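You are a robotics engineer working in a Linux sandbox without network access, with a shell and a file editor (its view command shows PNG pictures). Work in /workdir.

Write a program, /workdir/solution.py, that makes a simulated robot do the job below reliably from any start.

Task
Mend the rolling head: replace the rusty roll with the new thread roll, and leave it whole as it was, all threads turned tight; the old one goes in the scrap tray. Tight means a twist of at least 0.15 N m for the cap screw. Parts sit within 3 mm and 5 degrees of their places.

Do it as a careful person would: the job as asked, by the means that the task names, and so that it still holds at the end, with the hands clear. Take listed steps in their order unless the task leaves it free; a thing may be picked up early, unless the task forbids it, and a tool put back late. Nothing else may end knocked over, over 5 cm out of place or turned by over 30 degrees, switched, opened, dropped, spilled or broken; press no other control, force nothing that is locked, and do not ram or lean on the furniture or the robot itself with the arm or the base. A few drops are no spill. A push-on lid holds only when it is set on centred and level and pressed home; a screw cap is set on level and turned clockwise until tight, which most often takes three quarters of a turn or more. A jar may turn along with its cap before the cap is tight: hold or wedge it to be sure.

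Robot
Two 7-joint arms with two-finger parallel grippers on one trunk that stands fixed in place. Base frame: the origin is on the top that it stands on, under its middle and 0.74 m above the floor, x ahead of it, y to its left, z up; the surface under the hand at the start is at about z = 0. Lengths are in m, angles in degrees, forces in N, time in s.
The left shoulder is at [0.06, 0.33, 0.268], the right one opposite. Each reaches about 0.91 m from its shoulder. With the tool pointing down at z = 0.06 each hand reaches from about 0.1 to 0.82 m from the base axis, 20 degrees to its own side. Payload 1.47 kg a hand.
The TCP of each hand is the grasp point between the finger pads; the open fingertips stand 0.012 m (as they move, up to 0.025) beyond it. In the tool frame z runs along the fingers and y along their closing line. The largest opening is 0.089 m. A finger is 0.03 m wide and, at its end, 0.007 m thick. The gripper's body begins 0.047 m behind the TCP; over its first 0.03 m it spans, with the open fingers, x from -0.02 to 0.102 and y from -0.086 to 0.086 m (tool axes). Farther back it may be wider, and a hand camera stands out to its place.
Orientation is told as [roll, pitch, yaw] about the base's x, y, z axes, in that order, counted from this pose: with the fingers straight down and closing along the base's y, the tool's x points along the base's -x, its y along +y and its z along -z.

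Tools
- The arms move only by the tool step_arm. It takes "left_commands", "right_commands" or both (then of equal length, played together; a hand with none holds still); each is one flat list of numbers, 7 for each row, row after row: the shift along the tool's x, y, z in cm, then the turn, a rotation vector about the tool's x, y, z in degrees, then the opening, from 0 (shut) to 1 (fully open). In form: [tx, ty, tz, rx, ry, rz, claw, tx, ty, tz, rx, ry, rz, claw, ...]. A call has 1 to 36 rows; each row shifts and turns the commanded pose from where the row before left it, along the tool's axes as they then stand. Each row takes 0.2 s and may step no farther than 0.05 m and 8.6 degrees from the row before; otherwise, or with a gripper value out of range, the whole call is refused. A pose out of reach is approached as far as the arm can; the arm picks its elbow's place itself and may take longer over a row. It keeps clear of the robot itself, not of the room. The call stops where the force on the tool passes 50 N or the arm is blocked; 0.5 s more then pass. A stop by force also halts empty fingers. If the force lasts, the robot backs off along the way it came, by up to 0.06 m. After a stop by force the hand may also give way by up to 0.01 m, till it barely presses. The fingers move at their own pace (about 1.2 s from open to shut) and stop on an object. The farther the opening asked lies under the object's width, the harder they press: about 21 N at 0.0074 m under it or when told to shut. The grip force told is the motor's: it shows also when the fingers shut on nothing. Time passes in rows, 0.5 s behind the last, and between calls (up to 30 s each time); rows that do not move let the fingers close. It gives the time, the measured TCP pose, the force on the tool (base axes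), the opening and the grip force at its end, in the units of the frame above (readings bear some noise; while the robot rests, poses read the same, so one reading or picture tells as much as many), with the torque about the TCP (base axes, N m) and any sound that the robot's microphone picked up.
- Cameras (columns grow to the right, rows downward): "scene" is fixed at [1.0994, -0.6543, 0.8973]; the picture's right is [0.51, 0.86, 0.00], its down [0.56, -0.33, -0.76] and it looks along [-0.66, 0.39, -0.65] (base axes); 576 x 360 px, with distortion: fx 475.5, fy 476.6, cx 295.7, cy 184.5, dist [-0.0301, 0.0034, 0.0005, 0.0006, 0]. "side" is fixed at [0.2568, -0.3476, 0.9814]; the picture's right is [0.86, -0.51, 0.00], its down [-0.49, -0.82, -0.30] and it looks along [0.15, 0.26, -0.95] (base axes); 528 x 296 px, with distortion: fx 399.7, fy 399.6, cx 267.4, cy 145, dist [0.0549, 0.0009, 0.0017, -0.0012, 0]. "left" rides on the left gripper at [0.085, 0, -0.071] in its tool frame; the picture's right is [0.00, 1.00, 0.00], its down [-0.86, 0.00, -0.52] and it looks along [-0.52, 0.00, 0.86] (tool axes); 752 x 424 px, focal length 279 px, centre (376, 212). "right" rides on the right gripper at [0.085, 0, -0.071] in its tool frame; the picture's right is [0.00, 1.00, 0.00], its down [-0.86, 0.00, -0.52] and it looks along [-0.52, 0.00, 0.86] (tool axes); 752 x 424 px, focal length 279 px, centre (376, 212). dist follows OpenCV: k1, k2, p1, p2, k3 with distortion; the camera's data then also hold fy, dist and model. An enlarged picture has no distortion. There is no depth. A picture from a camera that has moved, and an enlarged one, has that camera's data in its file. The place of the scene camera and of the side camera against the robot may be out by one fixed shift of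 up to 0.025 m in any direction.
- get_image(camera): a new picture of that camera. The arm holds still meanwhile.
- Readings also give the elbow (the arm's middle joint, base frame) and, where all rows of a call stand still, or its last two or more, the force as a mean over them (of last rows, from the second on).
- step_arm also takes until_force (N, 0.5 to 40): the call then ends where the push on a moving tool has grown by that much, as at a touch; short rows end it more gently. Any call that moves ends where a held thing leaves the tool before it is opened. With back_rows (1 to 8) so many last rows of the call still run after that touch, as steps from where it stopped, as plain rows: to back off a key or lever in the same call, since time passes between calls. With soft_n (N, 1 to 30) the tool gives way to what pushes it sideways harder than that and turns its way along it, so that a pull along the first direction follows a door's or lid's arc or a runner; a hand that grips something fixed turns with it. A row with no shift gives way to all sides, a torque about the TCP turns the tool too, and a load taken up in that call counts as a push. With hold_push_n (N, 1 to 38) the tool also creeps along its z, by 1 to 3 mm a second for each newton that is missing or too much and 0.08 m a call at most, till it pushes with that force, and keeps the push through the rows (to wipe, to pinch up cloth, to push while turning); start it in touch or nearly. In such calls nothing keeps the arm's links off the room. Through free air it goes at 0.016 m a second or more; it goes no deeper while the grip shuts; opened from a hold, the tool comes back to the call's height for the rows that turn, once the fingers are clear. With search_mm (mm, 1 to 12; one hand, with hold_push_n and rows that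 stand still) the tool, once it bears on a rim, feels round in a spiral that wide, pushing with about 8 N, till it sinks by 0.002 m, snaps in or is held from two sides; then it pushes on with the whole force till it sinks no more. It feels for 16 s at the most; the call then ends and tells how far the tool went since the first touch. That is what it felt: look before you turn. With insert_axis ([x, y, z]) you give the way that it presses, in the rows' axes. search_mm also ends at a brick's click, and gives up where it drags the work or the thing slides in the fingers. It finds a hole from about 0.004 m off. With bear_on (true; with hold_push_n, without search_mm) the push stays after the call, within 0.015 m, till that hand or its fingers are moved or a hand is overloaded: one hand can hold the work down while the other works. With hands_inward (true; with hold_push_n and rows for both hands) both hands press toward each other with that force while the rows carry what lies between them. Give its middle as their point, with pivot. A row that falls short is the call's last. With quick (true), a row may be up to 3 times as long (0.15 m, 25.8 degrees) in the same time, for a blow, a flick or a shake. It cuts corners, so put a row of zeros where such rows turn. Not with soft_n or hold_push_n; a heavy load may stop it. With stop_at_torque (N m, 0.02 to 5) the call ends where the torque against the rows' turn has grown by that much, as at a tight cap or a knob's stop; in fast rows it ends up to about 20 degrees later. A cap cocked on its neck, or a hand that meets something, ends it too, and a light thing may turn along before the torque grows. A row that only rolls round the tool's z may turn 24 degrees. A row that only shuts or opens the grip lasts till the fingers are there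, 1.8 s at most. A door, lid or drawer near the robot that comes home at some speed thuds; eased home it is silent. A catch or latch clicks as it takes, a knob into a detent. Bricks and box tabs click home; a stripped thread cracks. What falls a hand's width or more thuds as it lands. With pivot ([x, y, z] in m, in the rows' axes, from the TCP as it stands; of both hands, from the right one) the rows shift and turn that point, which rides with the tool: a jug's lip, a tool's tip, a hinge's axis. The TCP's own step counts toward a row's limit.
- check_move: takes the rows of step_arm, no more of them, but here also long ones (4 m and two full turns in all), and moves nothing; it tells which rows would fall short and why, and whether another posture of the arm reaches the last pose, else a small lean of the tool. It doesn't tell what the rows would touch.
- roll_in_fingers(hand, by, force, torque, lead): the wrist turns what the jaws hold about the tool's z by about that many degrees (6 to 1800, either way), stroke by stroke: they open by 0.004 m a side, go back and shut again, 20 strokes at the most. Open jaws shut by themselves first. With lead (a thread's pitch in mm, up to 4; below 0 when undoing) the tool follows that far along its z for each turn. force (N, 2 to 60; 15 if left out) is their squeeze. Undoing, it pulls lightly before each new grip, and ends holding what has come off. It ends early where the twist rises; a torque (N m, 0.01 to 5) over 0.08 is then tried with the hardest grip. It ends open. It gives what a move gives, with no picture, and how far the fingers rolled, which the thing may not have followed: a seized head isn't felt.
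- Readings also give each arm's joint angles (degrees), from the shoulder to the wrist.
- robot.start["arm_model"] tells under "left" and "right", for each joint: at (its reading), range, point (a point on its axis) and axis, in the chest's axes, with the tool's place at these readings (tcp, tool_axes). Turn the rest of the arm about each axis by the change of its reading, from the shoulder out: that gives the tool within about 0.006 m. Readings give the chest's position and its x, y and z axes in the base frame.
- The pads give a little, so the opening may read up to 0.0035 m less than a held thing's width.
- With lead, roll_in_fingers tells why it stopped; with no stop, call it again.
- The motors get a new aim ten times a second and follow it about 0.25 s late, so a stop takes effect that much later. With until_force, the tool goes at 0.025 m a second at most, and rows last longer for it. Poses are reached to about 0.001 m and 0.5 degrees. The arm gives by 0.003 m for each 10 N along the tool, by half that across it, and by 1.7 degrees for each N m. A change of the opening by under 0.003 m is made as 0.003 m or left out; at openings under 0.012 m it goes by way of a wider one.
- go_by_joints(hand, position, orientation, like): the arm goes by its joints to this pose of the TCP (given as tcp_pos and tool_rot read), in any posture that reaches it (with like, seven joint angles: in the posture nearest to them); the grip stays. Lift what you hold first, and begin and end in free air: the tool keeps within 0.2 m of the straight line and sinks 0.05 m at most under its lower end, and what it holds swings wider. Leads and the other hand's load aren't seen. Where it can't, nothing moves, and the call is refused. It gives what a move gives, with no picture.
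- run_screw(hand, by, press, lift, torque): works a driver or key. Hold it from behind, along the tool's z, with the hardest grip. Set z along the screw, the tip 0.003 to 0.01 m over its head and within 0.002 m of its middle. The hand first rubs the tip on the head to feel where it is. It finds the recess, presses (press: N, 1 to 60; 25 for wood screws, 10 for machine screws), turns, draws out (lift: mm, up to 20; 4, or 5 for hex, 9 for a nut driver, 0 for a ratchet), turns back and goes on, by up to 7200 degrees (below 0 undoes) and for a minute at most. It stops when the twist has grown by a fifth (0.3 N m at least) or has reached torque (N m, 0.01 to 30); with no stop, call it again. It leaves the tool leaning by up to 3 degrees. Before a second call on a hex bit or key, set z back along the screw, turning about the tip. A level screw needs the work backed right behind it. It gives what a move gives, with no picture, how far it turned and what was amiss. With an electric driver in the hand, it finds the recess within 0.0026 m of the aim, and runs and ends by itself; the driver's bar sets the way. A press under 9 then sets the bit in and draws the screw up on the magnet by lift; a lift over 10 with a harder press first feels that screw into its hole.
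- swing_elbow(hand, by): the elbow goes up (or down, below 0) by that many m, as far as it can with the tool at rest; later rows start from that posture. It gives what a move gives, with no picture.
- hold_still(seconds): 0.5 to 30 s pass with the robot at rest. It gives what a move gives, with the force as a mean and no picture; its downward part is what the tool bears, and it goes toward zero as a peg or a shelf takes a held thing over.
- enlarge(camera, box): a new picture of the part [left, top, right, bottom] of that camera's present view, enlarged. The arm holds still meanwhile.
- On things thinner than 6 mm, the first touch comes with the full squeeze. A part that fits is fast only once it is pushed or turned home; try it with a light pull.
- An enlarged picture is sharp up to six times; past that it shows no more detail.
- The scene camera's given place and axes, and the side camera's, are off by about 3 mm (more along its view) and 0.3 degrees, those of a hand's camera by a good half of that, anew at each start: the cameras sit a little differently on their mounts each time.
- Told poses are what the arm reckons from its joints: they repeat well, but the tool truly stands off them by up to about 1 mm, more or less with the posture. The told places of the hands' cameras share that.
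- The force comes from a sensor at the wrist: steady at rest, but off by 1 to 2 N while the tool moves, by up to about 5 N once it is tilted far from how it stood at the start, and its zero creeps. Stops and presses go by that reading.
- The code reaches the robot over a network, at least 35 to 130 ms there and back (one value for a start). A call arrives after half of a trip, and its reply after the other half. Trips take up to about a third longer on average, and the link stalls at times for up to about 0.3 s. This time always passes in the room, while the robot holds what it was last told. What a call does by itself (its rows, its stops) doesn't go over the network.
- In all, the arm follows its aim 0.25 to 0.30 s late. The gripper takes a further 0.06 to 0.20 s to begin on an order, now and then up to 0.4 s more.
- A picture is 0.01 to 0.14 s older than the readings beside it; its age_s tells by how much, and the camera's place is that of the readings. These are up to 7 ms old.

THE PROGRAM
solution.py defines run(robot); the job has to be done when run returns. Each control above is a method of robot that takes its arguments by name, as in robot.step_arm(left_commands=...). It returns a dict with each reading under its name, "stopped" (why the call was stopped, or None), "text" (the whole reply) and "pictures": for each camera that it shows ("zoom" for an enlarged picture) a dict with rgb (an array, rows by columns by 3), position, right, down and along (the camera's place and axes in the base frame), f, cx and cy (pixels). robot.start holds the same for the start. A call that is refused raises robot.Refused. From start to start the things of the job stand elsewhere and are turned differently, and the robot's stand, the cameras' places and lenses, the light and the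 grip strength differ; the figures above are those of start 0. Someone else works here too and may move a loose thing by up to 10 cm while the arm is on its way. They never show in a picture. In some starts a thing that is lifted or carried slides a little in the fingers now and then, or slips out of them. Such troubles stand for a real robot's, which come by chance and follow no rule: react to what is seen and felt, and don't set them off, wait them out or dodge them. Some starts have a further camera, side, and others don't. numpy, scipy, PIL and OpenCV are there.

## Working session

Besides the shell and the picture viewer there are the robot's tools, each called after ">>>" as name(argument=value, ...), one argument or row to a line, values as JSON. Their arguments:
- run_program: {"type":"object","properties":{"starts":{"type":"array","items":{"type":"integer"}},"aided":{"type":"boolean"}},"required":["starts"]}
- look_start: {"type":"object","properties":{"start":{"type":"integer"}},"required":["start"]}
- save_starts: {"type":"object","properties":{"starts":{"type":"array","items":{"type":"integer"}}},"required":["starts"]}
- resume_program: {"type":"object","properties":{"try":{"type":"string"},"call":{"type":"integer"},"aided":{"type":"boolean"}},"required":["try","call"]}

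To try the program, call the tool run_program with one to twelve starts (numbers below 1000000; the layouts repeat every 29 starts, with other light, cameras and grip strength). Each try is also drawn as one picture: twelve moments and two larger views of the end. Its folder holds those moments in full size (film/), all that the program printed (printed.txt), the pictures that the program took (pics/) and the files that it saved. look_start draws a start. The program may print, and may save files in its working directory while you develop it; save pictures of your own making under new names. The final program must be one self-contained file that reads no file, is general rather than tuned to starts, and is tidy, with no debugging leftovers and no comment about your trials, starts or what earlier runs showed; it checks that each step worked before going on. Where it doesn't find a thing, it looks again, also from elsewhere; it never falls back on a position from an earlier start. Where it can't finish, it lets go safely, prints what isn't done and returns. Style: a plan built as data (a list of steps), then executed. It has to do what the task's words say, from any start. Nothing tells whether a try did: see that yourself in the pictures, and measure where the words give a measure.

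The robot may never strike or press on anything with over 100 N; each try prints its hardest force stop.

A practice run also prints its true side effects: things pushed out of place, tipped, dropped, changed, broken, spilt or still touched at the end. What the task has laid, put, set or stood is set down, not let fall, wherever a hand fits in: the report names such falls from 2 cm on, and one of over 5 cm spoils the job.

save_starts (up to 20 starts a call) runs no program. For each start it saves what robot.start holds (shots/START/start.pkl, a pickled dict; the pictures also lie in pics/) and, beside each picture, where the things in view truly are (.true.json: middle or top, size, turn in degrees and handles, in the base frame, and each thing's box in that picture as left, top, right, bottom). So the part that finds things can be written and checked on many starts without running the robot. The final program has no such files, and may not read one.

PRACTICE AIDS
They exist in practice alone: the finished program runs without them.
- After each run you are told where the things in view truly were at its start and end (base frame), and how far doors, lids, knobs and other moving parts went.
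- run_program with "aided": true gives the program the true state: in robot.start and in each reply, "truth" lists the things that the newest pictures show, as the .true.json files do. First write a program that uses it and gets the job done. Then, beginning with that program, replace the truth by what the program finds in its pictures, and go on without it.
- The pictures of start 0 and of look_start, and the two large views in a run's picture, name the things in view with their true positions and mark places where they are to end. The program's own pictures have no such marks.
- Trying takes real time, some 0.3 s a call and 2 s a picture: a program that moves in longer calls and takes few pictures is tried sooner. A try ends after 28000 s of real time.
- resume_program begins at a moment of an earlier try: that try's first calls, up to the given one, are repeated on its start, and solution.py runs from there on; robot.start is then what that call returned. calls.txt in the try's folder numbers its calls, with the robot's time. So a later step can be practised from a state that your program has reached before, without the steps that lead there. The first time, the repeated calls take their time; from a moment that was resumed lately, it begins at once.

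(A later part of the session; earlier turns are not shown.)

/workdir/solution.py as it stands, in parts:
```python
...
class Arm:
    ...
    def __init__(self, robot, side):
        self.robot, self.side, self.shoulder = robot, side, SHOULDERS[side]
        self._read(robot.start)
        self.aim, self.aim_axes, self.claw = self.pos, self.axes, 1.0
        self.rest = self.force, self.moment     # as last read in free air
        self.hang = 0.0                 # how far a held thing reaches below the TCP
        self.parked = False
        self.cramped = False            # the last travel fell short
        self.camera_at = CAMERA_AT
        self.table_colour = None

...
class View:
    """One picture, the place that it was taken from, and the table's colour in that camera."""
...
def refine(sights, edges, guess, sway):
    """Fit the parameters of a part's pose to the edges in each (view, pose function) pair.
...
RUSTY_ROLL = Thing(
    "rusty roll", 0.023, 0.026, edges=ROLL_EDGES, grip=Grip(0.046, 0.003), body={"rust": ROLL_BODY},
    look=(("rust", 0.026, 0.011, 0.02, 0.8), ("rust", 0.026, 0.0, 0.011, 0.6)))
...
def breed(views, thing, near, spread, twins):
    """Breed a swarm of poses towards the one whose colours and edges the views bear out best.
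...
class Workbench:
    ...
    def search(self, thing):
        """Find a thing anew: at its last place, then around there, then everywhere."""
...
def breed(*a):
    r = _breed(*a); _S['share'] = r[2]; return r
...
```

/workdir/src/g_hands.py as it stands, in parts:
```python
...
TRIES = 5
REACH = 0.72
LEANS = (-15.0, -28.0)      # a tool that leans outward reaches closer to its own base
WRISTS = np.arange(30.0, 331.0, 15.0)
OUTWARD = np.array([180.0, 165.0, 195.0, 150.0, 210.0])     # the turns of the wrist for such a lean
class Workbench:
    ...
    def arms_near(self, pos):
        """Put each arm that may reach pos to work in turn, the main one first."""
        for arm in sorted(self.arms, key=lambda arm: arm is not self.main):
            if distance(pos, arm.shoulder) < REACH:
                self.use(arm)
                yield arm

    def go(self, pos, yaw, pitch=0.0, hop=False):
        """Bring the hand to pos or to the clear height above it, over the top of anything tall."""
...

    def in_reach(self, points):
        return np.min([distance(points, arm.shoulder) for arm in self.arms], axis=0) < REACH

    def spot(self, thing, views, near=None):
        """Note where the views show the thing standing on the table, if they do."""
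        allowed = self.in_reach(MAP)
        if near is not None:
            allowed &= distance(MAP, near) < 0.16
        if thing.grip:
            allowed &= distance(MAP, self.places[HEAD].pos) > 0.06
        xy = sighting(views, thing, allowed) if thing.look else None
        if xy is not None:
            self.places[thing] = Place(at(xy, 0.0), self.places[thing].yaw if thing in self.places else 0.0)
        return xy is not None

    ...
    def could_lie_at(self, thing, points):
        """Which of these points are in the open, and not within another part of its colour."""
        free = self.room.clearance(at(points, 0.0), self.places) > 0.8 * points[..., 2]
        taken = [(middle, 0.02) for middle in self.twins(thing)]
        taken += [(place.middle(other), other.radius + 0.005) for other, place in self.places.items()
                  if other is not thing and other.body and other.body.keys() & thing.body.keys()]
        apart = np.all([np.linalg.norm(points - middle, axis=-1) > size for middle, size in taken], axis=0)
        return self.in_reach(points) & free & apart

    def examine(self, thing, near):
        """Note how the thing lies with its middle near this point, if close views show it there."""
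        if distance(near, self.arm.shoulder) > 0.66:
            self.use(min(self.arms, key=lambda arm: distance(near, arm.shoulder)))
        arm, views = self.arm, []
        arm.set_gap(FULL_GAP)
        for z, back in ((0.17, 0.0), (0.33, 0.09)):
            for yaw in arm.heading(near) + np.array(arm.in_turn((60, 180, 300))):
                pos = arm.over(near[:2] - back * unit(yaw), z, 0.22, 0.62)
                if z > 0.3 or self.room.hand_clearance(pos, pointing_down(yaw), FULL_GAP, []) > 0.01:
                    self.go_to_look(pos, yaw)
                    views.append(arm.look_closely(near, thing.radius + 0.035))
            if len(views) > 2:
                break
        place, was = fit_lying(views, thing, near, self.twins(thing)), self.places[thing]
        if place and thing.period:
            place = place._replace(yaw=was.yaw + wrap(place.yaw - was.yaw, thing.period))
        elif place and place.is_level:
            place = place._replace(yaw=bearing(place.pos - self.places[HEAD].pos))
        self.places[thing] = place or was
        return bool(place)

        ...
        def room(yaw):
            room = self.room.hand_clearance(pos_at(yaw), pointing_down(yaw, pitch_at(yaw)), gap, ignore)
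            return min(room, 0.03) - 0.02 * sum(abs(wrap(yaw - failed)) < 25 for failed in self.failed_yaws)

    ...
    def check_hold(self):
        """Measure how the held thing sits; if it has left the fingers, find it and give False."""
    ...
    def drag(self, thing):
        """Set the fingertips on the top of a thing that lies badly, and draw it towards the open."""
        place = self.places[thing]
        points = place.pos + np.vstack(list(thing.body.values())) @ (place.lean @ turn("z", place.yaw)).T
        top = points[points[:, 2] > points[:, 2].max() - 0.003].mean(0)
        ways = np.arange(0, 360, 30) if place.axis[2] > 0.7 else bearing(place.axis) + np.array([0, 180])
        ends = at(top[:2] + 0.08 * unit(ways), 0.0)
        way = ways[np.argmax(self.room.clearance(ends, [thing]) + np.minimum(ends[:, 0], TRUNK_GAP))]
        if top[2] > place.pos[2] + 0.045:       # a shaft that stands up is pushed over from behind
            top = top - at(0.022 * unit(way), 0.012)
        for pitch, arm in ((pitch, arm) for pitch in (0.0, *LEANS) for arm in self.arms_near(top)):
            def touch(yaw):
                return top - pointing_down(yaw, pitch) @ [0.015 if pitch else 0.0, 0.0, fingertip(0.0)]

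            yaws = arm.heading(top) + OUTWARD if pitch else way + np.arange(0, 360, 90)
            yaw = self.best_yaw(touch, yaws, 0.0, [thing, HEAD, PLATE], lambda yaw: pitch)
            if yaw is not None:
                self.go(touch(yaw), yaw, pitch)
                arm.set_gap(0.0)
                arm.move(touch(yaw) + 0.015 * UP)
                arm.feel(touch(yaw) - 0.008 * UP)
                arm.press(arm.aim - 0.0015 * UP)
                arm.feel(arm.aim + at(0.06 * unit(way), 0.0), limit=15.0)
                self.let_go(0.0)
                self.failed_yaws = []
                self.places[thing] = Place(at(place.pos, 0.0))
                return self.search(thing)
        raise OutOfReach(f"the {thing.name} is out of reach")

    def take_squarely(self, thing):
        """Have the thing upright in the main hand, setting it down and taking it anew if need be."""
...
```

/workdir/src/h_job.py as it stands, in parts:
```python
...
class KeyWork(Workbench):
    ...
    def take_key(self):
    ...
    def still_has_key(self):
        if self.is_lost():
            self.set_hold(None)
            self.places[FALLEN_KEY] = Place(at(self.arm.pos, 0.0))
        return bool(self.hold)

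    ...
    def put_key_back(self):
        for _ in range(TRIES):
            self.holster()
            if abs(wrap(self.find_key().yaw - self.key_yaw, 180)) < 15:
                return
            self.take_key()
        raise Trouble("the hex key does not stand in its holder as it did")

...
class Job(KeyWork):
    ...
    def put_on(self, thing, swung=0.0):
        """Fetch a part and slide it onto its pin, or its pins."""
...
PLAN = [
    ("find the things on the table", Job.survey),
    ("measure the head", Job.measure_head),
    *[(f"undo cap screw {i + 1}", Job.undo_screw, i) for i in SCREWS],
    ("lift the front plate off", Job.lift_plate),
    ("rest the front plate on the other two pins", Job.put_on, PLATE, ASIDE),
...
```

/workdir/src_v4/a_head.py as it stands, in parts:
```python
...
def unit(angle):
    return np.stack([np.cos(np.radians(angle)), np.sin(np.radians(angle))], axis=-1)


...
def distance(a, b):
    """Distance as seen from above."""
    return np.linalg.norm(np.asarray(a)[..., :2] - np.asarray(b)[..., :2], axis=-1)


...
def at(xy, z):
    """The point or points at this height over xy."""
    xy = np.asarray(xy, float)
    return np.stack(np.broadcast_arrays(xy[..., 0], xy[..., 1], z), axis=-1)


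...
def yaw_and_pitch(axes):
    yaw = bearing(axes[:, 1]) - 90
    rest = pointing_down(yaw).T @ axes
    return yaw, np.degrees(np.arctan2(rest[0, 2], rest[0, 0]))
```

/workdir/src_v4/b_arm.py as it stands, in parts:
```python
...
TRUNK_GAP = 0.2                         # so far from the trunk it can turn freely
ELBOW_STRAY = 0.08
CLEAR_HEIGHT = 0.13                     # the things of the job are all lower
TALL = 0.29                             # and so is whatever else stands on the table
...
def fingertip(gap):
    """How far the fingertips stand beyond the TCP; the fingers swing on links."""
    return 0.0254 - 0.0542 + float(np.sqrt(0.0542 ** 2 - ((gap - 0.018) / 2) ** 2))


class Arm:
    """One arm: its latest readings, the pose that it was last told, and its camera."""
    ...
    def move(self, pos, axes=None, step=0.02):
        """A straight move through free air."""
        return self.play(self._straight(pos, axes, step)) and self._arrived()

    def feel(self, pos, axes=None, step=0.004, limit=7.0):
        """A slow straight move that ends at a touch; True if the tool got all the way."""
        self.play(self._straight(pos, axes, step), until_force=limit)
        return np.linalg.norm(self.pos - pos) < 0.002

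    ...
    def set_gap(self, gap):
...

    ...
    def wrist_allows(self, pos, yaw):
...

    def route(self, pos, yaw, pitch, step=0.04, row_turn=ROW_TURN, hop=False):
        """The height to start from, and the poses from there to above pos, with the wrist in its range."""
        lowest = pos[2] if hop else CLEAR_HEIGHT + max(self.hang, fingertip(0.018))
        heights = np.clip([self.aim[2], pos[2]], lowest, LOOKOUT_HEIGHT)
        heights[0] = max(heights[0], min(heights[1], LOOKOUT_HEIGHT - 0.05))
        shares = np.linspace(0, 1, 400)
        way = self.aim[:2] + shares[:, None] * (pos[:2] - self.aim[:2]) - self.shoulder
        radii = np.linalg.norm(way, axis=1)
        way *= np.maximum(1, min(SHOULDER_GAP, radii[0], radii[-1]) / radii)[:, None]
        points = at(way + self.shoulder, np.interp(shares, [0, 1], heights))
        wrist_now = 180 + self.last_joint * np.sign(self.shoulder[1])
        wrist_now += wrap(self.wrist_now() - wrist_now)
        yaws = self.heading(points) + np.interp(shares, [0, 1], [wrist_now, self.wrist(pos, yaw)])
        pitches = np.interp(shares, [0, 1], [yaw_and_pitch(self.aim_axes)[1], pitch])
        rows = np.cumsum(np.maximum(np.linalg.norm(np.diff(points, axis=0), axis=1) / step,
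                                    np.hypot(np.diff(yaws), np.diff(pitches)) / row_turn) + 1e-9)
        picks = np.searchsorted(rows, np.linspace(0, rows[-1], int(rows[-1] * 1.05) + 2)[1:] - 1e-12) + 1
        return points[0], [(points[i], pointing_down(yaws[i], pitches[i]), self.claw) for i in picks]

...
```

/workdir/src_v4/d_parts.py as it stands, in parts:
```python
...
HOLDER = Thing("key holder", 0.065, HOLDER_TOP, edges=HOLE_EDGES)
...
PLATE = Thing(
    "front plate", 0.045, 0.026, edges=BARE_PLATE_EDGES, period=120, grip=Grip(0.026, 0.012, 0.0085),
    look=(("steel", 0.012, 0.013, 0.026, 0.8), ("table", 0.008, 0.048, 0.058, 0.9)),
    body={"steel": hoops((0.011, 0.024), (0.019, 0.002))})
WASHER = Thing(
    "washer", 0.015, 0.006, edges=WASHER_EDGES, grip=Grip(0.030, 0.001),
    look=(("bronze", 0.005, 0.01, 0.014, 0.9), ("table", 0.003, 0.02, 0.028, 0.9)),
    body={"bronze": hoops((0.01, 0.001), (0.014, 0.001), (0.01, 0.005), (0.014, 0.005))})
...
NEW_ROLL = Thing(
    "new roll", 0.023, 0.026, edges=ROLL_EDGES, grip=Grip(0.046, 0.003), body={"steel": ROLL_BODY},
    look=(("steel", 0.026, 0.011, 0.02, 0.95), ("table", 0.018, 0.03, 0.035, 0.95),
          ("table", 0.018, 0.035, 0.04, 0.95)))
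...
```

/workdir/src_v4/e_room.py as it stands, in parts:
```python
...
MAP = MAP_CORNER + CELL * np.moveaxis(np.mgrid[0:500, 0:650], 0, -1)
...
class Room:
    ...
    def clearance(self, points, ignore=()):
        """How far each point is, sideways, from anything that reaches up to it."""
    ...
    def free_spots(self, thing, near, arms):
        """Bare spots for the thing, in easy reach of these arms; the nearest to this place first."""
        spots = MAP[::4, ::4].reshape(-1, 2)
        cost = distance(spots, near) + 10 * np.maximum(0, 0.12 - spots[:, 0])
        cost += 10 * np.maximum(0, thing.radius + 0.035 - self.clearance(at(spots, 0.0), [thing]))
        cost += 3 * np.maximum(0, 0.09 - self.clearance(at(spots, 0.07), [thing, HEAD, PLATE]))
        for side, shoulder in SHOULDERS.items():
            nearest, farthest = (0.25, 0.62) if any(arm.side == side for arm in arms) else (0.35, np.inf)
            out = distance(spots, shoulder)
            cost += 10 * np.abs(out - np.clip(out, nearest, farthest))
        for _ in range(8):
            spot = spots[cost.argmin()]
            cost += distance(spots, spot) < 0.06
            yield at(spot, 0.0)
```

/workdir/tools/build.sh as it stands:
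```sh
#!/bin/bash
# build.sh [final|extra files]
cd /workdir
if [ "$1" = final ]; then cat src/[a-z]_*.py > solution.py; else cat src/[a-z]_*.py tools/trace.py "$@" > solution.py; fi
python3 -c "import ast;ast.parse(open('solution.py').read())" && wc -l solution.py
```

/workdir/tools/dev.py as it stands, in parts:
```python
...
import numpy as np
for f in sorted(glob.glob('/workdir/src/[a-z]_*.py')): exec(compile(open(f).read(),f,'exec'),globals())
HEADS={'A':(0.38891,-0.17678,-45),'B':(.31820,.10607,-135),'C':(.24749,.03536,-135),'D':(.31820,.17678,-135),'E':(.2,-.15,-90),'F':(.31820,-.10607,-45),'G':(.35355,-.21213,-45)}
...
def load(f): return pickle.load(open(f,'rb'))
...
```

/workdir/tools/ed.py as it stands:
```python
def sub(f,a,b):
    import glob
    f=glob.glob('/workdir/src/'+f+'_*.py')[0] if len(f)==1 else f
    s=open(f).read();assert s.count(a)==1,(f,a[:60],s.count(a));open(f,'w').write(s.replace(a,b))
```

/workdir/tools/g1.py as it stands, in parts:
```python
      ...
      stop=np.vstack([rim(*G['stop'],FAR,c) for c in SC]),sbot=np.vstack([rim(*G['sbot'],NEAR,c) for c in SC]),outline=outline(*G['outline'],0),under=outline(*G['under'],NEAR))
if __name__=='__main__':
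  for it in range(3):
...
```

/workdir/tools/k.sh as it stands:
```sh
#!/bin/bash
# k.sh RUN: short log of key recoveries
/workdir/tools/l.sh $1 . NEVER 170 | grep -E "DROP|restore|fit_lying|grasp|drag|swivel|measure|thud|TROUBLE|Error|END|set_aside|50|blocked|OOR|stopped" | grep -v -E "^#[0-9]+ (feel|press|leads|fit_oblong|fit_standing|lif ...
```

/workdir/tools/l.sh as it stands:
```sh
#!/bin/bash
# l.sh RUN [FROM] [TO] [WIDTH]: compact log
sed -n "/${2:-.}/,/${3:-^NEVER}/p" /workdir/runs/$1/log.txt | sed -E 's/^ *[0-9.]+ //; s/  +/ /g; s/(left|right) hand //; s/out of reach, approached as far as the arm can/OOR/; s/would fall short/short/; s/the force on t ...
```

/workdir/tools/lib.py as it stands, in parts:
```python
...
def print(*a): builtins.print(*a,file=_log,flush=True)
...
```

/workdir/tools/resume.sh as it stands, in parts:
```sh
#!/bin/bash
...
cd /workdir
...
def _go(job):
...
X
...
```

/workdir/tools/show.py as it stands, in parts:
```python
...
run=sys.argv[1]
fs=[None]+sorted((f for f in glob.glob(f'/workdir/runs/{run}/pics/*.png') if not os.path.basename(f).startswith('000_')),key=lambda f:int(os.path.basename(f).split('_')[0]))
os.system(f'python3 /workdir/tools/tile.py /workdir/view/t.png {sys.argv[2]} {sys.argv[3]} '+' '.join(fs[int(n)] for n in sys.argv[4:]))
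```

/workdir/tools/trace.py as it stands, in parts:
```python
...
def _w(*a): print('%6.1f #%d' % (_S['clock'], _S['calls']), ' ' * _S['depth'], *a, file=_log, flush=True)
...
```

View /workdir/runs/059_start1015/film.png

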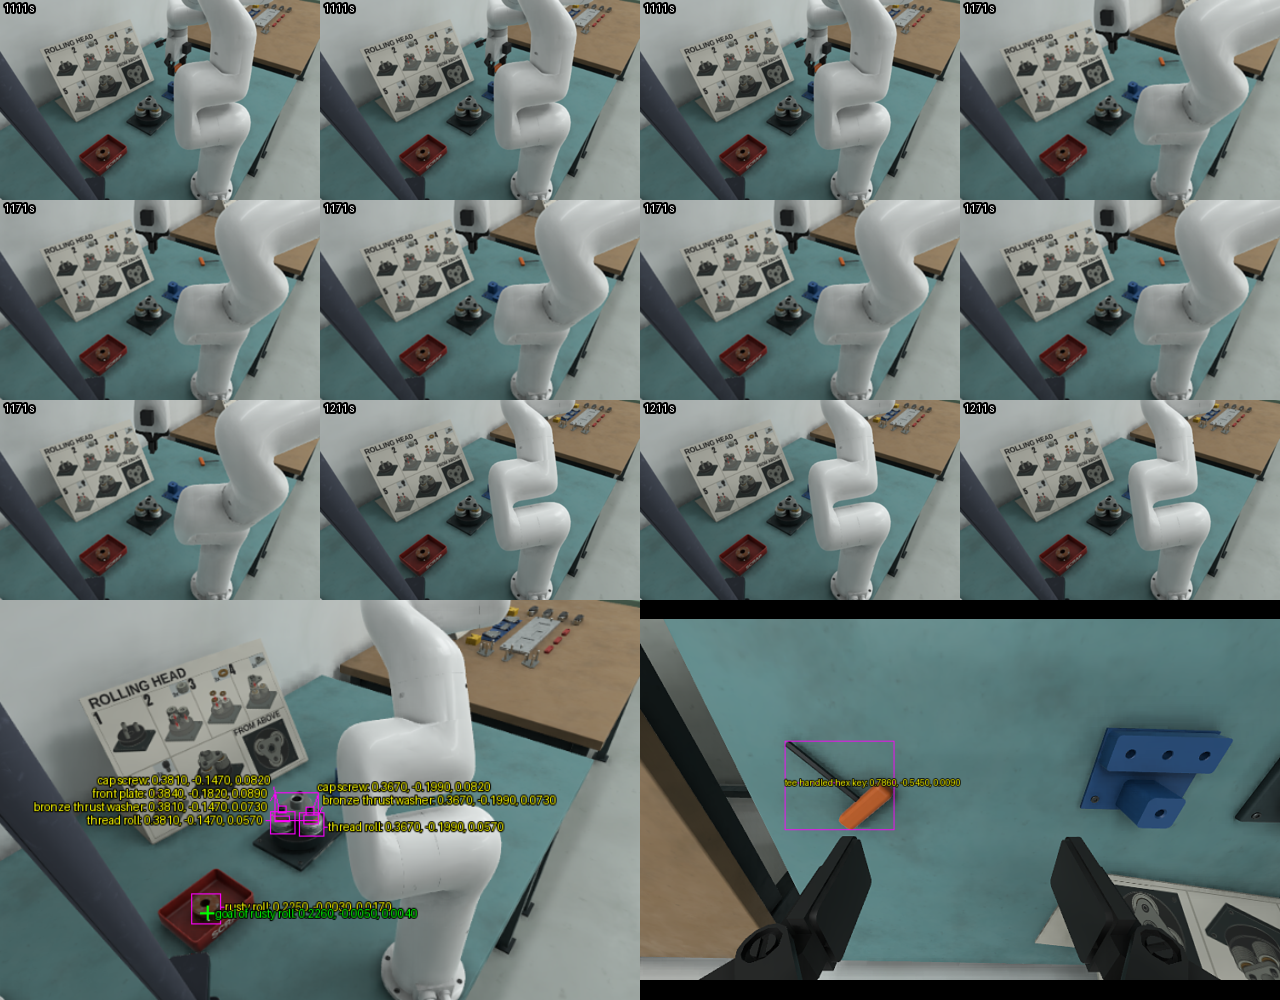

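```bash
cd /workdir && python3 - <<'E'
exec(open('tools/ed.py').read())
sub('g', '''REACH = 0.72
LEANS = (-15.0, -28.0)      # a tool that leans outward reaches closer to its own base
''', '''EASY_REACH, REACH, LEANING_REACH = 0.62, 0.72, 0.84
LEANS = (-15.0, -28.0, 15.0, 28.0)      # for things very near to the arm's base, and very far from it
''')
sub('g', '''            if distance(pos, arm.shoulder) < REACH:
''', '''            if distance(pos, arm.shoulder) < max(REACH, min(self.how_far(pos) + 0.01, LEANING_REACH)):
''')
sub('g', '''    def in_reach(self, points):
        return np.min([distance(points, arm.shoulder) for arm in self.arms], axis=0) < REACH
''', '''    def how_far(self, points):
        """The distance from the nearer shoulder."""
        return np.min([distance(points, arm.shoulder) for arm in self.arms], axis=0)
''')
sub('g', '''        allowed = self.in_reach(MAP)
''', '''        allowed = self.how_far(MAP) < REACH
''')
sub('g', '''        return self.in_reach(points) & free & apart
''', '''        return (self.how_far(points) < LEANING_REACH) & free & apart
''')
sub('g', '''z, 0.22, 0.62)''', '''z, 0.22, EASY_REACH)''')
sub('g', '''        way = ways[np.argmax(self.room.clearance(ends, [thing]) + np.minimum(ends[:, 0], TRUNK_GAP))]
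''', '''        awkward = 3 * np.maximum(self.how_far(ends), EASY_REACH) - np.minimum(ends[:, 0], TRUNK_GAP)
        way = ways[np.argmax(self.room.clearance(ends, [thing]) - awkward)]
''')
sub('g', '''[0.015 if pitch else 0.0, 0.0, fingertip(0.0)]''', '''[-0.015 * np.sign(pitch), 0.0, fingertip(0.0)]''')
sub('g', '''EASY_REACH, REACH, LEANING_REACH = 0.62, 0.72, 0.84
''', '''''')
sub('b', '''ELBOW_STRAY = 0.08
''', '''EASY_REACH, REACH, LEANING_REACH = 0.62, 0.72, 0.84     # from the shoulder
ELBOW_STRAY = 0.08
''')
sub('e', '''(0.25, 0.62) if any''', '''(0.25, EASY_REACH) if any''')
E
awk 'length>110{print FILENAME": "FNR}' src/*.py; grep -n "in_reach" src/*.py tools/*.py | head
cat > /tmp/x.py <<'E'
def _go(job):
    for a in job.arms: a.aim, a.aim_axes = a.pos, a.axes
    job.arm.claw = 1.0; job.arm.rest = job.arm.force, job.arm.moment
    job.key_yaw = -45.0 if job.arm.wrist_allows(job.places[HOLDER].pos, -45.0) else 135.0
    for name, action, *a in PLAN[15:]: action(job, *a)
E
tail -3 runs/059_start1015/calls.txt; tools/resume.sh 057_start1015 405 15 /tmp/x.py
```

```text
src/e_room.py: 126
536 1209.9 s step_arm
537 1211.1 s swing_elbow
538 1211.2 s enlarge
2106 solution.py
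```

```bash
cd /workdir && python3 - <<'E'
exec(open('tools/ed.py').read())
sub('e', '''            nearest, farthest = (0.25, EASY_REACH) if any(arm.side == side for arm in arms) else (0.35, np.inf)
            out = distance(spots, shoulder)
            cost += 10 * np.abs(out - np.clip(out, nearest, farthest))
''', '''            limits = (0.25, EASY_REACH) if any(arm.side == side for arm in arms) else (0.35, np.inf)
            out = distance(spots, shoulder)
            cost += 10 * np.abs(out - np.clip(out, *limits))
''')
E
tools/resume.sh 057_start1015 405 15 /tmp/x.py
```

```text
2106 solution.py
```

>>> resume_program(
  try="059_start1015",
  call=538,
)

```text
start 1015: the program ran to its end; ended at 1216 s after 4 calls; force stops 0; side effects: none; picture: runs/060_start1015/film.png
truly, at the start (base frame, m): thread roll middle [0.233, -0.257, 0.013], turned 141.0 degrees; bronze thrust washer middle [0.367, -0.199, 0.073], turned -45.0 degrees; thread roll middle [0.419, -0.185, 0.057], turned -45.0 degrees; bronze thrust washer middle [0.419, -0.185, 0.073], turned -45.0 degrees; thread roll middle [0.381, -0.147, 0.057], turned -45.0 degrees; bronze thrust washer middle [0.381, -0.147, 0.073], turned -45.0 degrees; front plate middle [0.383, -0.182, 0.089], turned -45.0 degrees; cap screw middle [0.367, -0.199, 0.082], turned -45.0 degrees; cap screw middle [0.419, -0.185, 0.082], turned -45.0 degrees; cap screw middle [0.381, -0.147, 0.082], turned -45.0 degrees; rusty roll middle [0.367, -0.199, 0.057], turned -45.0 degrees; scrap tray top [0.226, -0.005, 0.004], turned -47.0 degrees; tee handled hex key middle [0.555, -0.301, 0.058], turned -45.0 degrees; scrap tray middle [0.226, -0.005, 0.015], turned -47.0 degrees; leaflet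 middle [0.615, -0.003, 0.133], turned -54.0 degrees
truly, at the end (base frame, m): thread roll middle [0.367, -0.199, 0.057], turned 38.0 degrees; bronze thrust washer middle [0.367, -0.199, 0.073], turned -45.0 degrees; thread roll middle [0.419, -0.185, 0.057], turned -45.0 degrees; thread roll middle [0.381, -0.147, 0.057], turned -45.0 degrees; bronze thrust washer middle [0.381, -0.147, 0.073], turned -45.0 degrees; front plate middle [0.384, -0.182, 0.089], turned -45.0 degrees; cap screw middle [0.367, -0.199, 0.082], turned -6.0 degrees; cap screw middle [0.419, -0.185, 0.082], turned -7.0 degrees; cap screw middle [0.381, -0.147, 0.082], turned -12.0 degrees; rusty roll middle [0.225, -0.003, 0.017], turned -47.0 degrees; scrap tray top [0.226, -0.005, 0.004], turned -47.0 degrees
trouble the hand does not get to its place
```

```bash
cd /workdir && cut -c1-220 runs/060_start1015/log.txt | tail -14; tail -5 runs/060_start1015/calls.txt
```

```text
   0.0 #405  == tighten cap screw 1
   0.0 #405  > take_key 
1214.8 #408   ! step_arm right hand out of reach, approached as far as the arm can: row 1 (row 1: joint 4 at its end (1 is at the shoulder); short by 0.011 m and 1.0 degrees)
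1215.7 #409   ! step_arm right hand out of reach, approached as far as the arm can: row 1 (row 1: joint 4 at its end (1 is at the shoulder); short by 0.037 m and 5.0 degrees)
1215.7 #409  TROUBLE the hand does not get to its place
1215.7 #409  END
538 1212.5 s enlarge
539 1212.8 s check_move
540 1213.8 s step_arm
541 1214.8 s step_arm
542 1215.7 s step_arm
```

```bash
cd /workdir && cat runs/059_start1015/pics/595_zoom.json | cut -c1-250; echo; tools/l.sh 059_start1015 . NEVER 200 | tail -12 | cut -c1-200; sed -n 1,60p tools/trace.py | grep -n -E "detour|def step_arm|class _Robot" ; python3 - <<'E'
import pickle
s=pickle.load(open('/workdir/shots/0/start.pkl','rb'))
m=s['arm_model']['right']
import numpy as np
for j in (m if isinstance(m,list) else m['joints'] if 'joints' in m else [m]): print(j)
E
```

```text
{"position": [0.6055, -0.537, 0.2401], "right": [-0.7253, 0.6886, -0.0008], "down": [0.589, 0.621, 0.5171], "along": [0.3565, 0.3746, -0.856], "f": 576.0, "cx": 559.9, "cy": 223.4, "age_s": 0.044}

#438 feel [367.2 -199.3 234.9] miss [-0.0 0.3 -0.5] dF [-0.2 0.2 -0.3] gap 0.0 elb -0.01
#438 try_key -> False 
#438 > take_key 
#441 fit_oblong hex_key,[555.6 -301.4 180.0] -> None 
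#441 > restore_key 
#451 leads (_,_,_,_),fallen_hex_key -> ([210.0 -10.0 25.0],[756.0 -498.0 15.0],[734.0 -480.0 35.0],[712.0 -462.0 55.0]) 
#459 fit_lying (_,_,_),fallen_hex_key,[210.0 -10.0 25.0] -> None q0.21 pic14 
#459 examine -> False 
#468 fit_lying (_,_,_),fallen_hex_key,[756.0 -498.0 15.0] -> P([788.3 -503.9 0.0],88.6) q0.49 pic17 
#468 > drag fallen_hex_key
#468 TROUBLE the fallen hex key is out of reach
#468 END
19:class _Robot:
{'at': [-64.18, -17.52, 33.23, 121.59, 9.89, 73.46, 144.99], 'range': [[-175.0, 175.0], [-116.0, 118.0], [-175.0, 175.0], [-3.0, 181.0], [-175.0, 175.0], [-95.0, 178.0], [-175.0, 175.0]], 'point': [[0.06, -0.33, 0.0], [0.06, -0.33, 0.0], [0.0216, -0.2506, 0.2794], [0.0657, -0.2758, 0.2927], [0.36, -0.4658, 0.2682], [0.36, -0.4658, 0.2682], [0.4222, -0.5094, 0.1712]], 'axis': [[0.0, 0.0, 1.0], [0.9002, 0.4355, 0.0], [-0.1311, 0.271, 0.9536], [0.5253, 0.8348, -0.165], [0.7849, -0.5502, -0.285], [0.574, 0.8189, -0.0004], [-0.0005, -0.0001, -1.0]], 'slides': [False, False, False, False, False, False, False], 'tcp': [0.4221, -0.5094, 0.0214], 'tool_axes': [[-1.0, 0.0003, 0.0005], [0.0003, 1.0, -0.0001], [-0.0005, -0.0001, -1.0]]}
```

```bash
cd /workdir && cat > /tmp/x.py <<'E'
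_p = Arm.play
def _play(self, poses, **o):
    r = _p(self, poses, **o)
    if _S['calls'] < 412: _w('PLAY', len(poses), poses[0][0].round(3), poses[-1][0].round(3), self.pos.round(3), self.elbow, r)
    return r
Arm.play = _play
def _go(job):
    for a in job.arms: a.aim, a.aim_axes = a.pos, a.axes; _w('POS', a.pos, yaw_and_pitch(a.axes), a.elbow)
    job.arm.claw = 1.0; job.arm.rest = job.arm.force, job.arm.moment
    job.key_yaw = -45.0 if job.arm.wrist_allows(job.places[HOLDER].pos, -45.0) else 135.0
    for name, action, *a in PLAN[15:]: action(job, *a)
E
tools/resume.sh 057_start1015 405 15 /tmp/x.py
```

```text
2112 solution.py
```

>>> resume_program(
  try="059_start1015",
  call=538,
)

```text
start 1015: the program ran to its end; ended at 1360 s after 82 calls; force stops 0; side effects: head key is still touched; picture: runs/061_start1015/film.png
truly, at the start (base frame, m): thread roll middle [0.233, -0.257, 0.013], turned 141.0 degrees; bronze thrust washer middle [0.367, -0.199, 0.073], turned -45.0 degrees; thread roll middle [0.419, -0.185, 0.057], turned -45.0 degrees; bronze thrust washer middle [0.419, -0.185, 0.073], turned -45.0 degrees; thread roll middle [0.381, -0.147, 0.057], turned -45.0 degrees; bronze thrust washer middle [0.381, -0.147, 0.073], turned -45.0 degrees; front plate middle [0.383, -0.182, 0.089], turned -45.0 degrees; cap screw middle [0.367, -0.199, 0.082], turned -45.0 degrees; cap screw middle [0.419, -0.185, 0.082], turned -45.0 degrees; cap screw middle [0.381, -0.147, 0.082], turned -45.0 degrees; rusty roll middle [0.367, -0.199, 0.057], turned -45.0 degrees; scrap tray top [0.226, -0.005, 0.004], turned -47.0 degrees; tee handled hex key middle [0.555, -0.301, 0.058], turned -45.0 degrees; scrap tray middle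 [0.226, -0.005, 0.015], turned -47.0 degrees; leaflet middle [0.615, -0.003, 0.133], turned -54.0 degrees
truly, at the end (base frame, m): thread roll middle [0.367, -0.199, 0.057], turned 38.0 degrees; bronze thrust washer middle [0.367, -0.199, 0.073], turned -45.0 degrees; thread roll middle [0.419, -0.185, 0.057], turned -45.0 degrees; thread roll middle [0.381, -0.147, 0.057], turned -45.0 degrees; bronze thrust washer middle [0.381, -0.147, 0.073], turned -45.0 degrees; front plate middle [0.384, -0.182, 0.089], turned -45.0 degrees; cap screw middle [0.367, -0.199, 0.082], turned -6.0 degrees; cap screw middle [0.419, -0.185, 0.082], turned -7.0 degrees; cap screw middle [0.381, -0.147, 0.082], turned -12.0 degrees; rusty roll middle [0.225, -0.003, 0.017], turned -47.0 degrees; scrap tray top [0.226, -0.005, 0.004], turned -47.0 degrees; tee handled hex key middle [0.712, -0.561, 0.024], turned -13.0 degrees
trouble there is no room to swivel the hex key
```

```bash
cd /workdir && tools/l.sh 061_start1015 . NEVER 200 | cut -c1-190 | grep -v "> " | awk '/check_move/{n++; if(n>3 && n<14) next} {print}' | head -60
```

```text
#405 POS [0.2893 0.33 0.5505] (np.float64(-180.10000000000002), np.float64(0.0)) [-0.0359 0.338 0.5499]
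#405 POS [ 0.262 -1.0061 0.17 ] (np.float64(38.20000000000002), np.float64(0.3)) [ 0.1281 -0.6119 0.336 ]
#405 == tighten cap screw 1
#407 PLAY 1 [ 0.262 -1.006 0.18 ] [ 0.262 -1.006 0.18 ] [ 0.262 -1.004 0.18 ] [ 0.1382 -0.608 0.341 ] True
#408 PLAY 21 [ 0.277 -0.971 0.18 ] [ 0.554 -0.302 0.18 ] [ 0.554 -0.302 0.18 ] [ 0.2301 -0.5609 0.347 ] True
#411 PLAY 6 [ 0.554 -0.302 0.205] [ 0.554 -0.302 0.33 ] [ 0.554 -0.302 0.329] [ 0.1291 -0.3381 0.557 ] True
#449 feel [692.0 -651.5 108.2] miss [-0.1 0.2 0.4] dF [-0.2 -0.2 -0.1] gap 0.0 elb -0.03
#450 press [692.0 -651.5 106.7] miss [-0.1 0.4 0.6] dF [-0.2 -0.4 -0.1] dM [ 0.07 -0.02 0. ]
#451 ! step_arm heard: thud
#451 feel [706.1 -593.2 106.7] miss [-0.5 0.2 0.7] dF [-0.1 -0.2 -0.3] gap 0.0 elb -0.05
#454 ! step_arm OOR: row 3 (row 3: the arm is stretched; short by 0.03 m and 0.0 degrees)
#481 feel [702.0 -606.5 18.0] miss [0.3 1.2 0.1] dF [ 0.1 0. -0.4] gap 88.8 elb -0.05
#483 feel [702.0 -606.5 33.0] miss [-0.2 1.3 0.5] dF [ 0.1 0.1 -1.4] gap 76.0 elb -0.05
#484 ! check_move short: row 1, 2 (row 1: the arm is stretched; short by 0.04 m and 0.0 degrees; another posture of the arm reaches the last pose)
#485 ! check_move short: row 1 (row 1: the arm is stretched; short by 0.04 m and 0.0 degrees; another posture of the arm reaches the last pose)
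#486 ! check_move short: row 1 (row 1: the arm is stretched; short by 0.04 m and 0.0 degrees; another posture of the arm reaches the last pose)
#487 TROUBLE there is no room to swivel the hex key
#487 END
```

```bash
cd /workdir && python3 - <<'E'
exec(open('tools/ed.py').read())
sub('b', '''        shares = np.linspace(0, 1, 400)
        way = self.aim[:2] + shares[:, None] * (pos[:2] - self.aim[:2]) - self.shoulder
''', '''        shares, start = np.linspace(0, 1, 400), self.aim[:2] - self.shoulder
        way = np.linspace(start * min(1.0, EASY_REACH / np.hypot(*start)), pos[:2] - self.shoulder, 400)
''')
sub('b', '''        """The height to start from, and the poses from there to above pos, with the wrist in its range."""''',
'''        """The point to rise to, and the poses from there to above pos, with the wrist in its range."""''')
E
cat > /tmp/x.py <<'E'
def _go(job):
    for head, r, pitch in ((-8, 0.72, 30), (-14, 0.70, 35), (-3, 0.74, 40)):
        _w('DROP', head, r)
        job.take_key(); arm = job.arm
        p = at(arm.shoulder + r * unit(head), 0.2)
        job.go(at(arm.shoulder + 0.55 * unit(head), 0.24), head + 180, pitch)
        arm.move(p); arm.move(at(p, 0.1), step=0.01)
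        arm.set_gap(0.05); arm.set_gap(0.0); job.still_has_key()
        job.put_key_back()
E
tools/resume.sh 042_start230 386 15 /tmp/x.py
```

```text
2110 solution.py
```

>>> resume_program(
  try="042_start230",
  call=386,
)

```text
start 230: the program ran to its end; ended at 1411 s after 289 calls; force stops 0; side effects: none; picture: runs/062_start230/film.png
truly, at the start (base frame, m): thread roll middle [0.41, -0.051, 0.013], turned 6.0 degrees; bronze thrust washer middle [0.367, -0.199, 0.073], turned -45.0 degrees; thread roll middle [0.419, -0.185, 0.057], turned -45.0 degrees; bronze thrust washer middle [0.419, -0.185, 0.073], turned -45.0 degrees; thread roll middle [0.381, -0.147, 0.057], turned -45.0 degrees; bronze thrust washer middle [0.381, -0.147, 0.073], turned -45.0 degrees; front plate middle [0.383, -0.182, 0.089], turned -45.0 degrees; cap screw middle [0.367, -0.199, 0.082], turned -45.0 degrees; cap screw middle [0.419, -0.185, 0.082], turned -45.0 degrees; cap screw middle [0.381, -0.147, 0.082], turned -45.0 degrees; rusty roll middle [0.367, -0.199, 0.057], turned -45.0 degrees; scrap tray top [0.234, -0.07, 0.004], turned -68.0 degrees; leaflet middle [0.59, 0.039, 0.133], turned -43.0 degrees; tee handled hex key middle [0.555, -0.301, 0.058], turned -45.0 degrees; scrap tray middle [0.234, -0.07, 0.015], turned -68.0 degrees
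truly, at the end (base frame, m): thread roll middle [0.367, -0.199, 0.057], turned -2.0 degrees; bronze thrust washer middle [0.367, -0.199, 0.073], turned -45.0 degrees; thread roll middle [0.419, -0.185, 0.057], turned -45.0 degrees; bronze thrust washer middle [0.419, -0.185, 0.073], turned -45.0 degrees; thread roll middle [0.381, -0.147, 0.057], turned -45.0 degrees; bronze thrust washer middle [0.381, -0.147, 0.073], turned -45.0 degrees; front plate middle [0.384, -0.182, 0.089], turned -45.0 degrees; cap screw middle [0.367, -0.199, 0.082], turned -6.0 degrees; cap screw middle [0.419, -0.185, 0.082], turned -5.0 degrees; cap screw middle [0.381, -0.147, 0.082], turned -5.0 degrees; rusty roll middle [0.235, -0.069, 0.017], turned 112.0 degrees; scrap tray top [0.234, -0.07, 0.004], turned -68.0 degrees; tee handled hex key middle [0.553, -0.299, 0.058], turned -45.0 degrees; leaflet middle [0.59, 0.039, 0.133], turned -43.0 degrees; scrap tray middle [0.234, -0.07, 0.015], turned -68.0 degrees
done
```

```bash
cd /workdir && tools/k.sh 062_start230 | grep -v -E "measure|check_move" | cut -c1-140; cat > /tmp/x.py <<'E'
def _far(job, thing, head, r):
    _w('DROP', thing.name, head, r)
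    job.take_squarely(thing); arm = job.arm
    p = at(arm.shoulder + r * unit(head), 0.15)
    job.go(at(arm.shoulder + 0.55 * unit(head), 0.18), head + 180, 28)
    arm.move(p); arm.move(at(p, 0.06), step=0.01); arm.feel(at(p, 0.0))
    arm.set_gap(0.07); arm.move(at(p, 0.15)); arm.set_gap(0.0); job.check_hold()
def _go(job):
    _far(job, NEW_ROLL, -10, 0.77)
    job.put_on(NEW_ROLL)
    _far(job, WASHER, -5, 0.77)
    job.put_on(WASHER)
    job.put_on(PLATE)
E
grep "==" runs/042_start230/log.txt | sed -n 9,12p; tools/resume.sh 042_start230 205 9 /tmp/x.py
```

```text
#386 DROP -8 0.72
#408 > restore_key 
#424 fit_lying P([740.8 -435.7 35.1],171.8,lean90>82) q0.67 
#424 > drag FK
#432 stopped in row 6 (right hand): touch
#452 fit_lying P([737.7 -468.9 0.0],172.4) q0.75 
#458 grasp FK,172.4,0,0.0889 -> True 
#459 > swivel_key 
#489 DROP -14 0.7
#506 > put_key_back 
#506 > holster 
#510 > restore_key 
#526 fit_lying P([671.2 -473.4 6.3],-151.9,lean90>-103) q0.79 
#526 > drag FK
#533 heard: thud
#552 fit_lying P([676.0 -456.6 0.0],-102.8) q0.95 
#558 grasp FK,77.2,0,0.0889 -> True 
#559 > swivel_key 
#589 DROP -3 0.74
#605 heard: thud
#610 > restore_key 
#626 fit_lying P([741.0 -401.4 0.0],104.2) q0.95 
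#635 grasp FK,284.2,0,0.0889 -> True 
#636 > swivel_key 
#675 END
 429.5 #170  == put the rusty roll in the scrap tray
 487.7 #205  == put the new roll on
 519.2 #231  == put the washer on
 552.7 #257  == put the front plate on
2114 solution.py
```

>>> resume_program(
  try="042_start230",
  call=205,
)

```text
start 230: the program ran to its end; ended at 821 s after 186 calls; force stops 0; side effects: none; picture: runs/063_start230/film.png
truly, at the start (base frame, m): thread roll middle [0.41, -0.051, 0.013], turned 6.0 degrees; bronze thrust washer middle [0.367, -0.199, 0.073], turned -45.0 degrees; thread roll middle [0.419, -0.185, 0.057], turned -45.0 degrees; bronze thrust washer middle [0.419, -0.185, 0.073], turned -45.0 degrees; thread roll middle [0.381, -0.147, 0.057], turned -45.0 degrees; bronze thrust washer middle [0.381, -0.147, 0.073], turned -45.0 degrees; front plate middle [0.383, -0.182, 0.089], turned -45.0 degrees; cap screw middle [0.367, -0.199, 0.082], turned -45.0 degrees; cap screw middle [0.419, -0.185, 0.082], turned -45.0 degrees; cap screw middle [0.381, -0.147, 0.082], turned -45.0 degrees; rusty roll middle [0.367, -0.199, 0.057], turned -45.0 degrees; scrap tray top [0.234, -0.07, 0.004], turned -68.0 degrees; leaflet middle [0.59, 0.039, 0.133], turned -43.0 degrees; tee handled hex key middle [0.555, -0.301, 0.058], turned -45.0 degrees; scrap tray middle [0.234, -0.07, 0.015], turned -68.0 degrees
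truly, at the end (base frame, m): thread roll middle [0.825, -0.466, 0.013], turned -58.0 degrees; bronze thrust washer middle [0.314, -0.307, 0.003], turned 155.0 degrees; thread roll middle [0.419, -0.185, 0.057], turned -45.0 degrees; bronze thrust washer middle [0.419, -0.185, 0.073], turned -45.0 degrees; thread roll middle [0.381, -0.147, 0.057], turned -45.0 degrees; bronze thrust washer middle [0.381, -0.147, 0.073], turned -45.0 degrees; front plate middle [0.405, -0.151, 0.089], turned -105.0 degrees; cap screw middle [0.381, -0.147, 0.089], turned -52.0 degrees; cap screw middle [0.419, -0.185, 0.089], turned -51.0 degrees; cap screw middle [0.433, -0.133, 0.075], turned -50.0 degrees; rusty roll middle [0.235, -0.069, 0.017], turned 112.0 degrees; scrap tray top [0.234, -0.07, 0.004], turned -68.0 degrees
trouble the new roll is out of reach
```

```bash
cd /workdir && tools/l.sh 063_start230 . NEVER 200 | cut -c1-200 | awk '/check_move/{n++; if(n%5!=1) next} {print}' | sed -n '8,200p' | tail -42
```

```text
#222 feel [818.3 -463.7 0.0] miss [0.2 0.0 27.8] dF [ 0.9 -0.1 1.5] gap 46.1 elb 0.04
#234 sighting (_,_,_,_),new_roll -> None pic7
#234 leads (_,_,_,_),new_roll -> ([228.0 -562.0 35.0],[828.0 -470.0 5.0],[254.0 -550.0 65.0],[802.0 -462.0 45.0]) 
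#242 fit_lying (_,_,_),new_roll,[228.0 -562.0 35.0] -> P([215.0 -576.3 18.8],145.2,lean80>-134) q1.00 pic10 
#243 choose_grip new_roll -> (45.56,0) 
#247 feel [206.0 -585.5 34.5] miss [-0.0 -0.6 0.2] dF [0. 0.1 0.2] gap 60.0 elb -0.02
#248 grasp new_roll,45.56,0,0.06 -> False 
#259 fit_lying (_,_,_),new_roll,[206.0 -585.5 21.0] -> P([234.8 -595.2 18.1],-83.1,lean79>-135) q1.00 pic13 
#260 choose_grip new_roll -> (-134.9,0) 
#265 feel [225.8 -604.3 34.2] miss [0.4 0.5 0.1] dF [ 0. -0.2 0.4] gap 60.0 elb -0.01
#266 grasp new_roll,-134.9,0,0.06 -> False 
#278 fit_lying (_,_,_),new_roll,[225.8 -604.3 20.6] -> P([245.6 -605.7 19.9],-84.3,lean80>-135) q1.00 pic16 
#279 choose_grip new_roll -> (45.46,0) 
#283 feel [236.6 -614.8 35.7] miss [0.5 -0.3 -0.5] dF [ 0.1 -0.1 0.1] gap 59.7 elb -0.00
#284 grasp new_roll,45.46,0,0.06 -> False 
#295 fit_lying (_,_,_),new_roll,[236.6 -614.8 22.2] -> P([257.7 -617.6 19.2],175.6,lean79>-135) q1.00 pic19 
#295 > drag new_roll
#300 feel [243.4 -631.0 60.4] miss [-0.7 -0.1 -0.1] dF [0.3 0.1 0.3] gap 0.0 elb -0.01
#301 press [243.4 -631.0 58.9] miss [-0.7 -0.1 -0.8] dF [0.3 0.1 0.3] dM [ 0. 0.05 -0.01]
#302 feel [285.6 -588.4 58.9] miss [0.4 0.3 -0.3] dF [0.1 0.1 0.2] gap 0.0 elb -0.01
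#315 sighting (_,_,_,_),new_roll -> None pic23
#315 leads (_,_,_,_),new_roll -> ([32.0 -84.0 55.0],[106.0 232.0 35.0],[116.0 188.0 55.0],[840.0 -460.0 5.0]) 
#324 fit_lying (_,_,_),new_roll,[32.0 -84.0 55.0] -> None q0.27 pic26 
#324 examine -> False 
#327 ! step_arm OOR:  meet the other arm; short by 0.01 m and 1.0 degrees)
#329 ! step_arm OOR:  meet the other arm; short by 0.018 m and 0.0 degrees)
#332 ! step_arm OOR:  meet the other arm; short by 0.008 m and 8.0 degrees)
#334 ! step_arm OOR:  meet the other arm; short by 0.01 m and 3.0 degrees)
#338 fit_lying (_,_,_),new_roll,[106.0 232.0 35.0] -> P([70.7 265.7 17.7],26.7,lean72>101) q0.80 pic29 
#339 ! check_move short:  meet the other arm; short by 0.004 m and 3.0 degrees; no clear posture reaches the last pose from her
#345 > drag new_roll
#347 ! check_move short:  meet the other arm; short by 0.072 m and 5.0 degrees; no clear posture reaches the last pose from here)
#352 ! check_move short:  meet the other arm; short by 0.052 m and 2.0 degrees; no clear posture reaches the last pose from here)
#357 ! check_move short:  meet the robot's body; short by 0.041 m and 10.0 degrees; no clear posture reaches the last pose from her
#362 ! check_move short:  meet the other arm; short by 0.059 m and 4.0 degrees; no clear posture reaches the last pose from here)
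#367 ! check_move short:  meet the robot's body; short by 0.019 m and 5.0 degrees; no clear posture reaches the last pose from here
#372 ! check_move short:  meet the other arm; short by 0.041 m and 2.0 degrees; no clear posture reaches the last pose from here)
#377 ! check_move short:  meet the robot's body; short by 0.056 m and 15.0 degrees; no clear posture reaches the last pose from her
#382 ! check_move short:  meet the other arm; short by 0.021 m and 1.0 degrees; no clear posture reaches the last pose from here)
#387 ! check_move short:  meet the robot's body; short by 0.073 m and 19.0 degrees; no clear posture reaches the last pose from her
#391 TROUBLE the new roll is out of reach
#391 END
```

```bash
cd /workdir && ls tools; grep -h "fit_lying" runs/0[3-6]*/log.txt | grep -v fallen | awk '{print $4}' | sed -E 's/.*\),([a-z_]+),.*/\1/' | sort | uniq -c; grep -n "q%\|q{\|_S\['q'\]" tools/trace.py | cut -c1-220; grep -h fit_lying runs/063*/log.txt | head -2
```

```text
build.sh
c1.py
cal2.py
dev.py
e1.py
e10.py
e11.py
e12.py
e13.py
e14.py
e2.py
e3.py
e4.py
e5.py
e6.py
e7.py
e8.py
e9.py
ed.py
g1.py
g2.py
k.sh
k1.py
k2.py
k3.py
l.sh
lg.sh
lib.py
m1.py
m2.py
m3.py
mont.py
resume.sh
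rz.py
show.py
stat.sh
summ.py
summ2.py
tile.py
trace.py
x_keydrop.py
      1 fit_lying(views,
     24 front_plate
     12 new_roll
      1 r,
     25 rusty_roll
     19 washer
59:    return 'q%.2f pic%d %s' % (_S['share'], _S['pics'], e)
65:    return '%s %s q%.2f pic%d%s' % (h.thing.name, _f(h.values), _S.get('share', 0), _S['pics'], e)
84:_wrap(None, 'fit_rise', more=lambda *a: 'q%.2f pic%d' % (_S['share'], _S['pics']))
 557.0 #242    fit_lying (_,_,_),new_roll,[228.0 -562.0 35.0] -> P([215.0 -576.3 18.8],145.2,lean80>-134) q1.00 pic10 
 601.3 #259     fit_lying (_,_,_),new_roll,[206.0 -585.5 21.0] -> P([234.8 -595.2 18.1],-83.1,lean79>-135) q1.00 pic13 
```

```bash
cd /workdir && cat > tools/lying.py <<'E'
import re,glob,json,sys,pickle,zlib,base64,os
import numpy as np,cv2
from multiprocessing import Pool
exec(''.join(open(f).read() for f in sorted(glob.glob('/workdir/src/[a-z]_*.py'))))
TH={'new_roll':NEW_ROLL,'rusty_roll':RUSTY_ROLL,'washer':WASHER,'front_plate':PLATE}
def load(f,table):
    j=json.load(open(f[:-3]+'json')); j['rgb']=cv2.imread(f)[...,::-1].copy()
    return View(j,np.array(j['position']),table)
def one(a):
    run,line=a
    m=re.search(r'fit_lying \(([_,]+)\),(\w+),\[([^\]]*)\] -> (.*) q\S+ pic(\d+)',line)
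    if not m or m[2] not in TH: return
    fs=sorted(glob.glob(run+'/pics/*.png'),key=lambda f:int(os.path.basename(f).split('_')[0]))
    fs=[f for f in fs if not os.path.basename(f).startswith('000')]
    n=m[1].count('_'); k=int(m[5]); fs=fs[k-n:k]
    st=re.search(r"_STATE = '([^']*)'",open(run+'/solution.py').read())
    st=st[1] if st else open(sorted(glob.glob(run+'/state_*'))[0]).read()
    st=pickle.loads(zlib.decompress(base64.b64decode(st)))
    d=st['arms'][0 if st['main']=='left' else 1]
    views=[load(f,d['table_colour']) for f in fs]
    thing=TH[m[2]]; near=np.array([float(x) for x in m[3].split()])/1000
    out=[]
    for spread in (0.009,0.003,0.006):
        pos,axes,share=breed(views,thing,near,spread*max(1,thing.radius/0.03),np.zeros((1,3))+9)
        def pose(v,b=axes): return v[:3],Rotation.from_rotvec(v[3:],degrees=True).as_matrix()@b
        v,e=refine([(w,pose) for w in views],thing.edges,[*pos,0,0,0],np.repeat([0.002,4.0],3))
        out.append((0.5*share+0.8*e,share,e)); near=pos+thing.height/2*axes[:,2]
        if out[-1][0]>0.9: break
    return '%s %-11s %-50s tot %.2f col %.2f edge %.2f'%(run[5:],m[2],m[4][:50],*max(out))
if __name__=='__main__':
    jobs=[(r,l) for r in sorted(glob.glob('runs/0[3-6]*')) if os.path.exists(r+'/log.txt') for l in open(r+'/log.txt') if 'fit_lying' in l]
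    def safe(a):
        try: return one(a)
        except Exception as e: return None
    with Pool(os.cpu_count()) as p: res=p.map(safe,jobs)
    print('\n'.join(sorted((r for r in res if r),key=lambda r:float(r.split()[-1]))))
E
nproc; OMP_NUM_THREADS=1 timeout 560 python3 tools/lying.py | cut -c1-120 | head -42
```

```text
2
```

```bash
cd /workdir && python3 - <<'E' 2>&1 | tail -5
import sys,time; sys.path.insert(0,'tools')
import lying
l=[x for x in open('runs/063_start230/log.txt') if 'fit_lying' in x]
t=time.time(); print(lying.one(('runs/063_start230',l[0])), time.time()-t)
E
ls runs/063_start230/pics | grep png | head -30 | tr '\n' ' '
```

```text
063_start230 new_roll    P([215.0 -576.3 18.8],145.2,lean80>-134)           tot 0.53 col 0.98 edge 0.04 13.899779081344604
244_right.png 248_right.png 250_zoom.png 256_zoom.png 268_right.png 270_right.png 272_right.png 274_right.png 278_zoom.png 280_zoom.png 283_zoom.png 296_zoom.png 298_zoom.png 301_zoom.png 315_zoom.png 318_zoom.png 321_zoom.png 334_zoom.png 336_zoom.png 339_zoom.png 353_right.png 355_right.png 357_right.png 360_right.png 365_zoom.png 367_zoom.png 370_zoom.png 376_zoom.png 382_zoom.png 385_zoom.png 
```

```bash
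cd /workdir && (OMP_NUM_THREADS=1 OPENBLAS_NUM_THREADS=1 python3 tools/lying.py > /tmp/lying.txt 2>&1; cut -c1-120 /tmp/lying.txt | head -40)
```

```text
Still running in the background as job /tmp/bash_jobs.1000/081d5ded3ebb (pid 12173).
```

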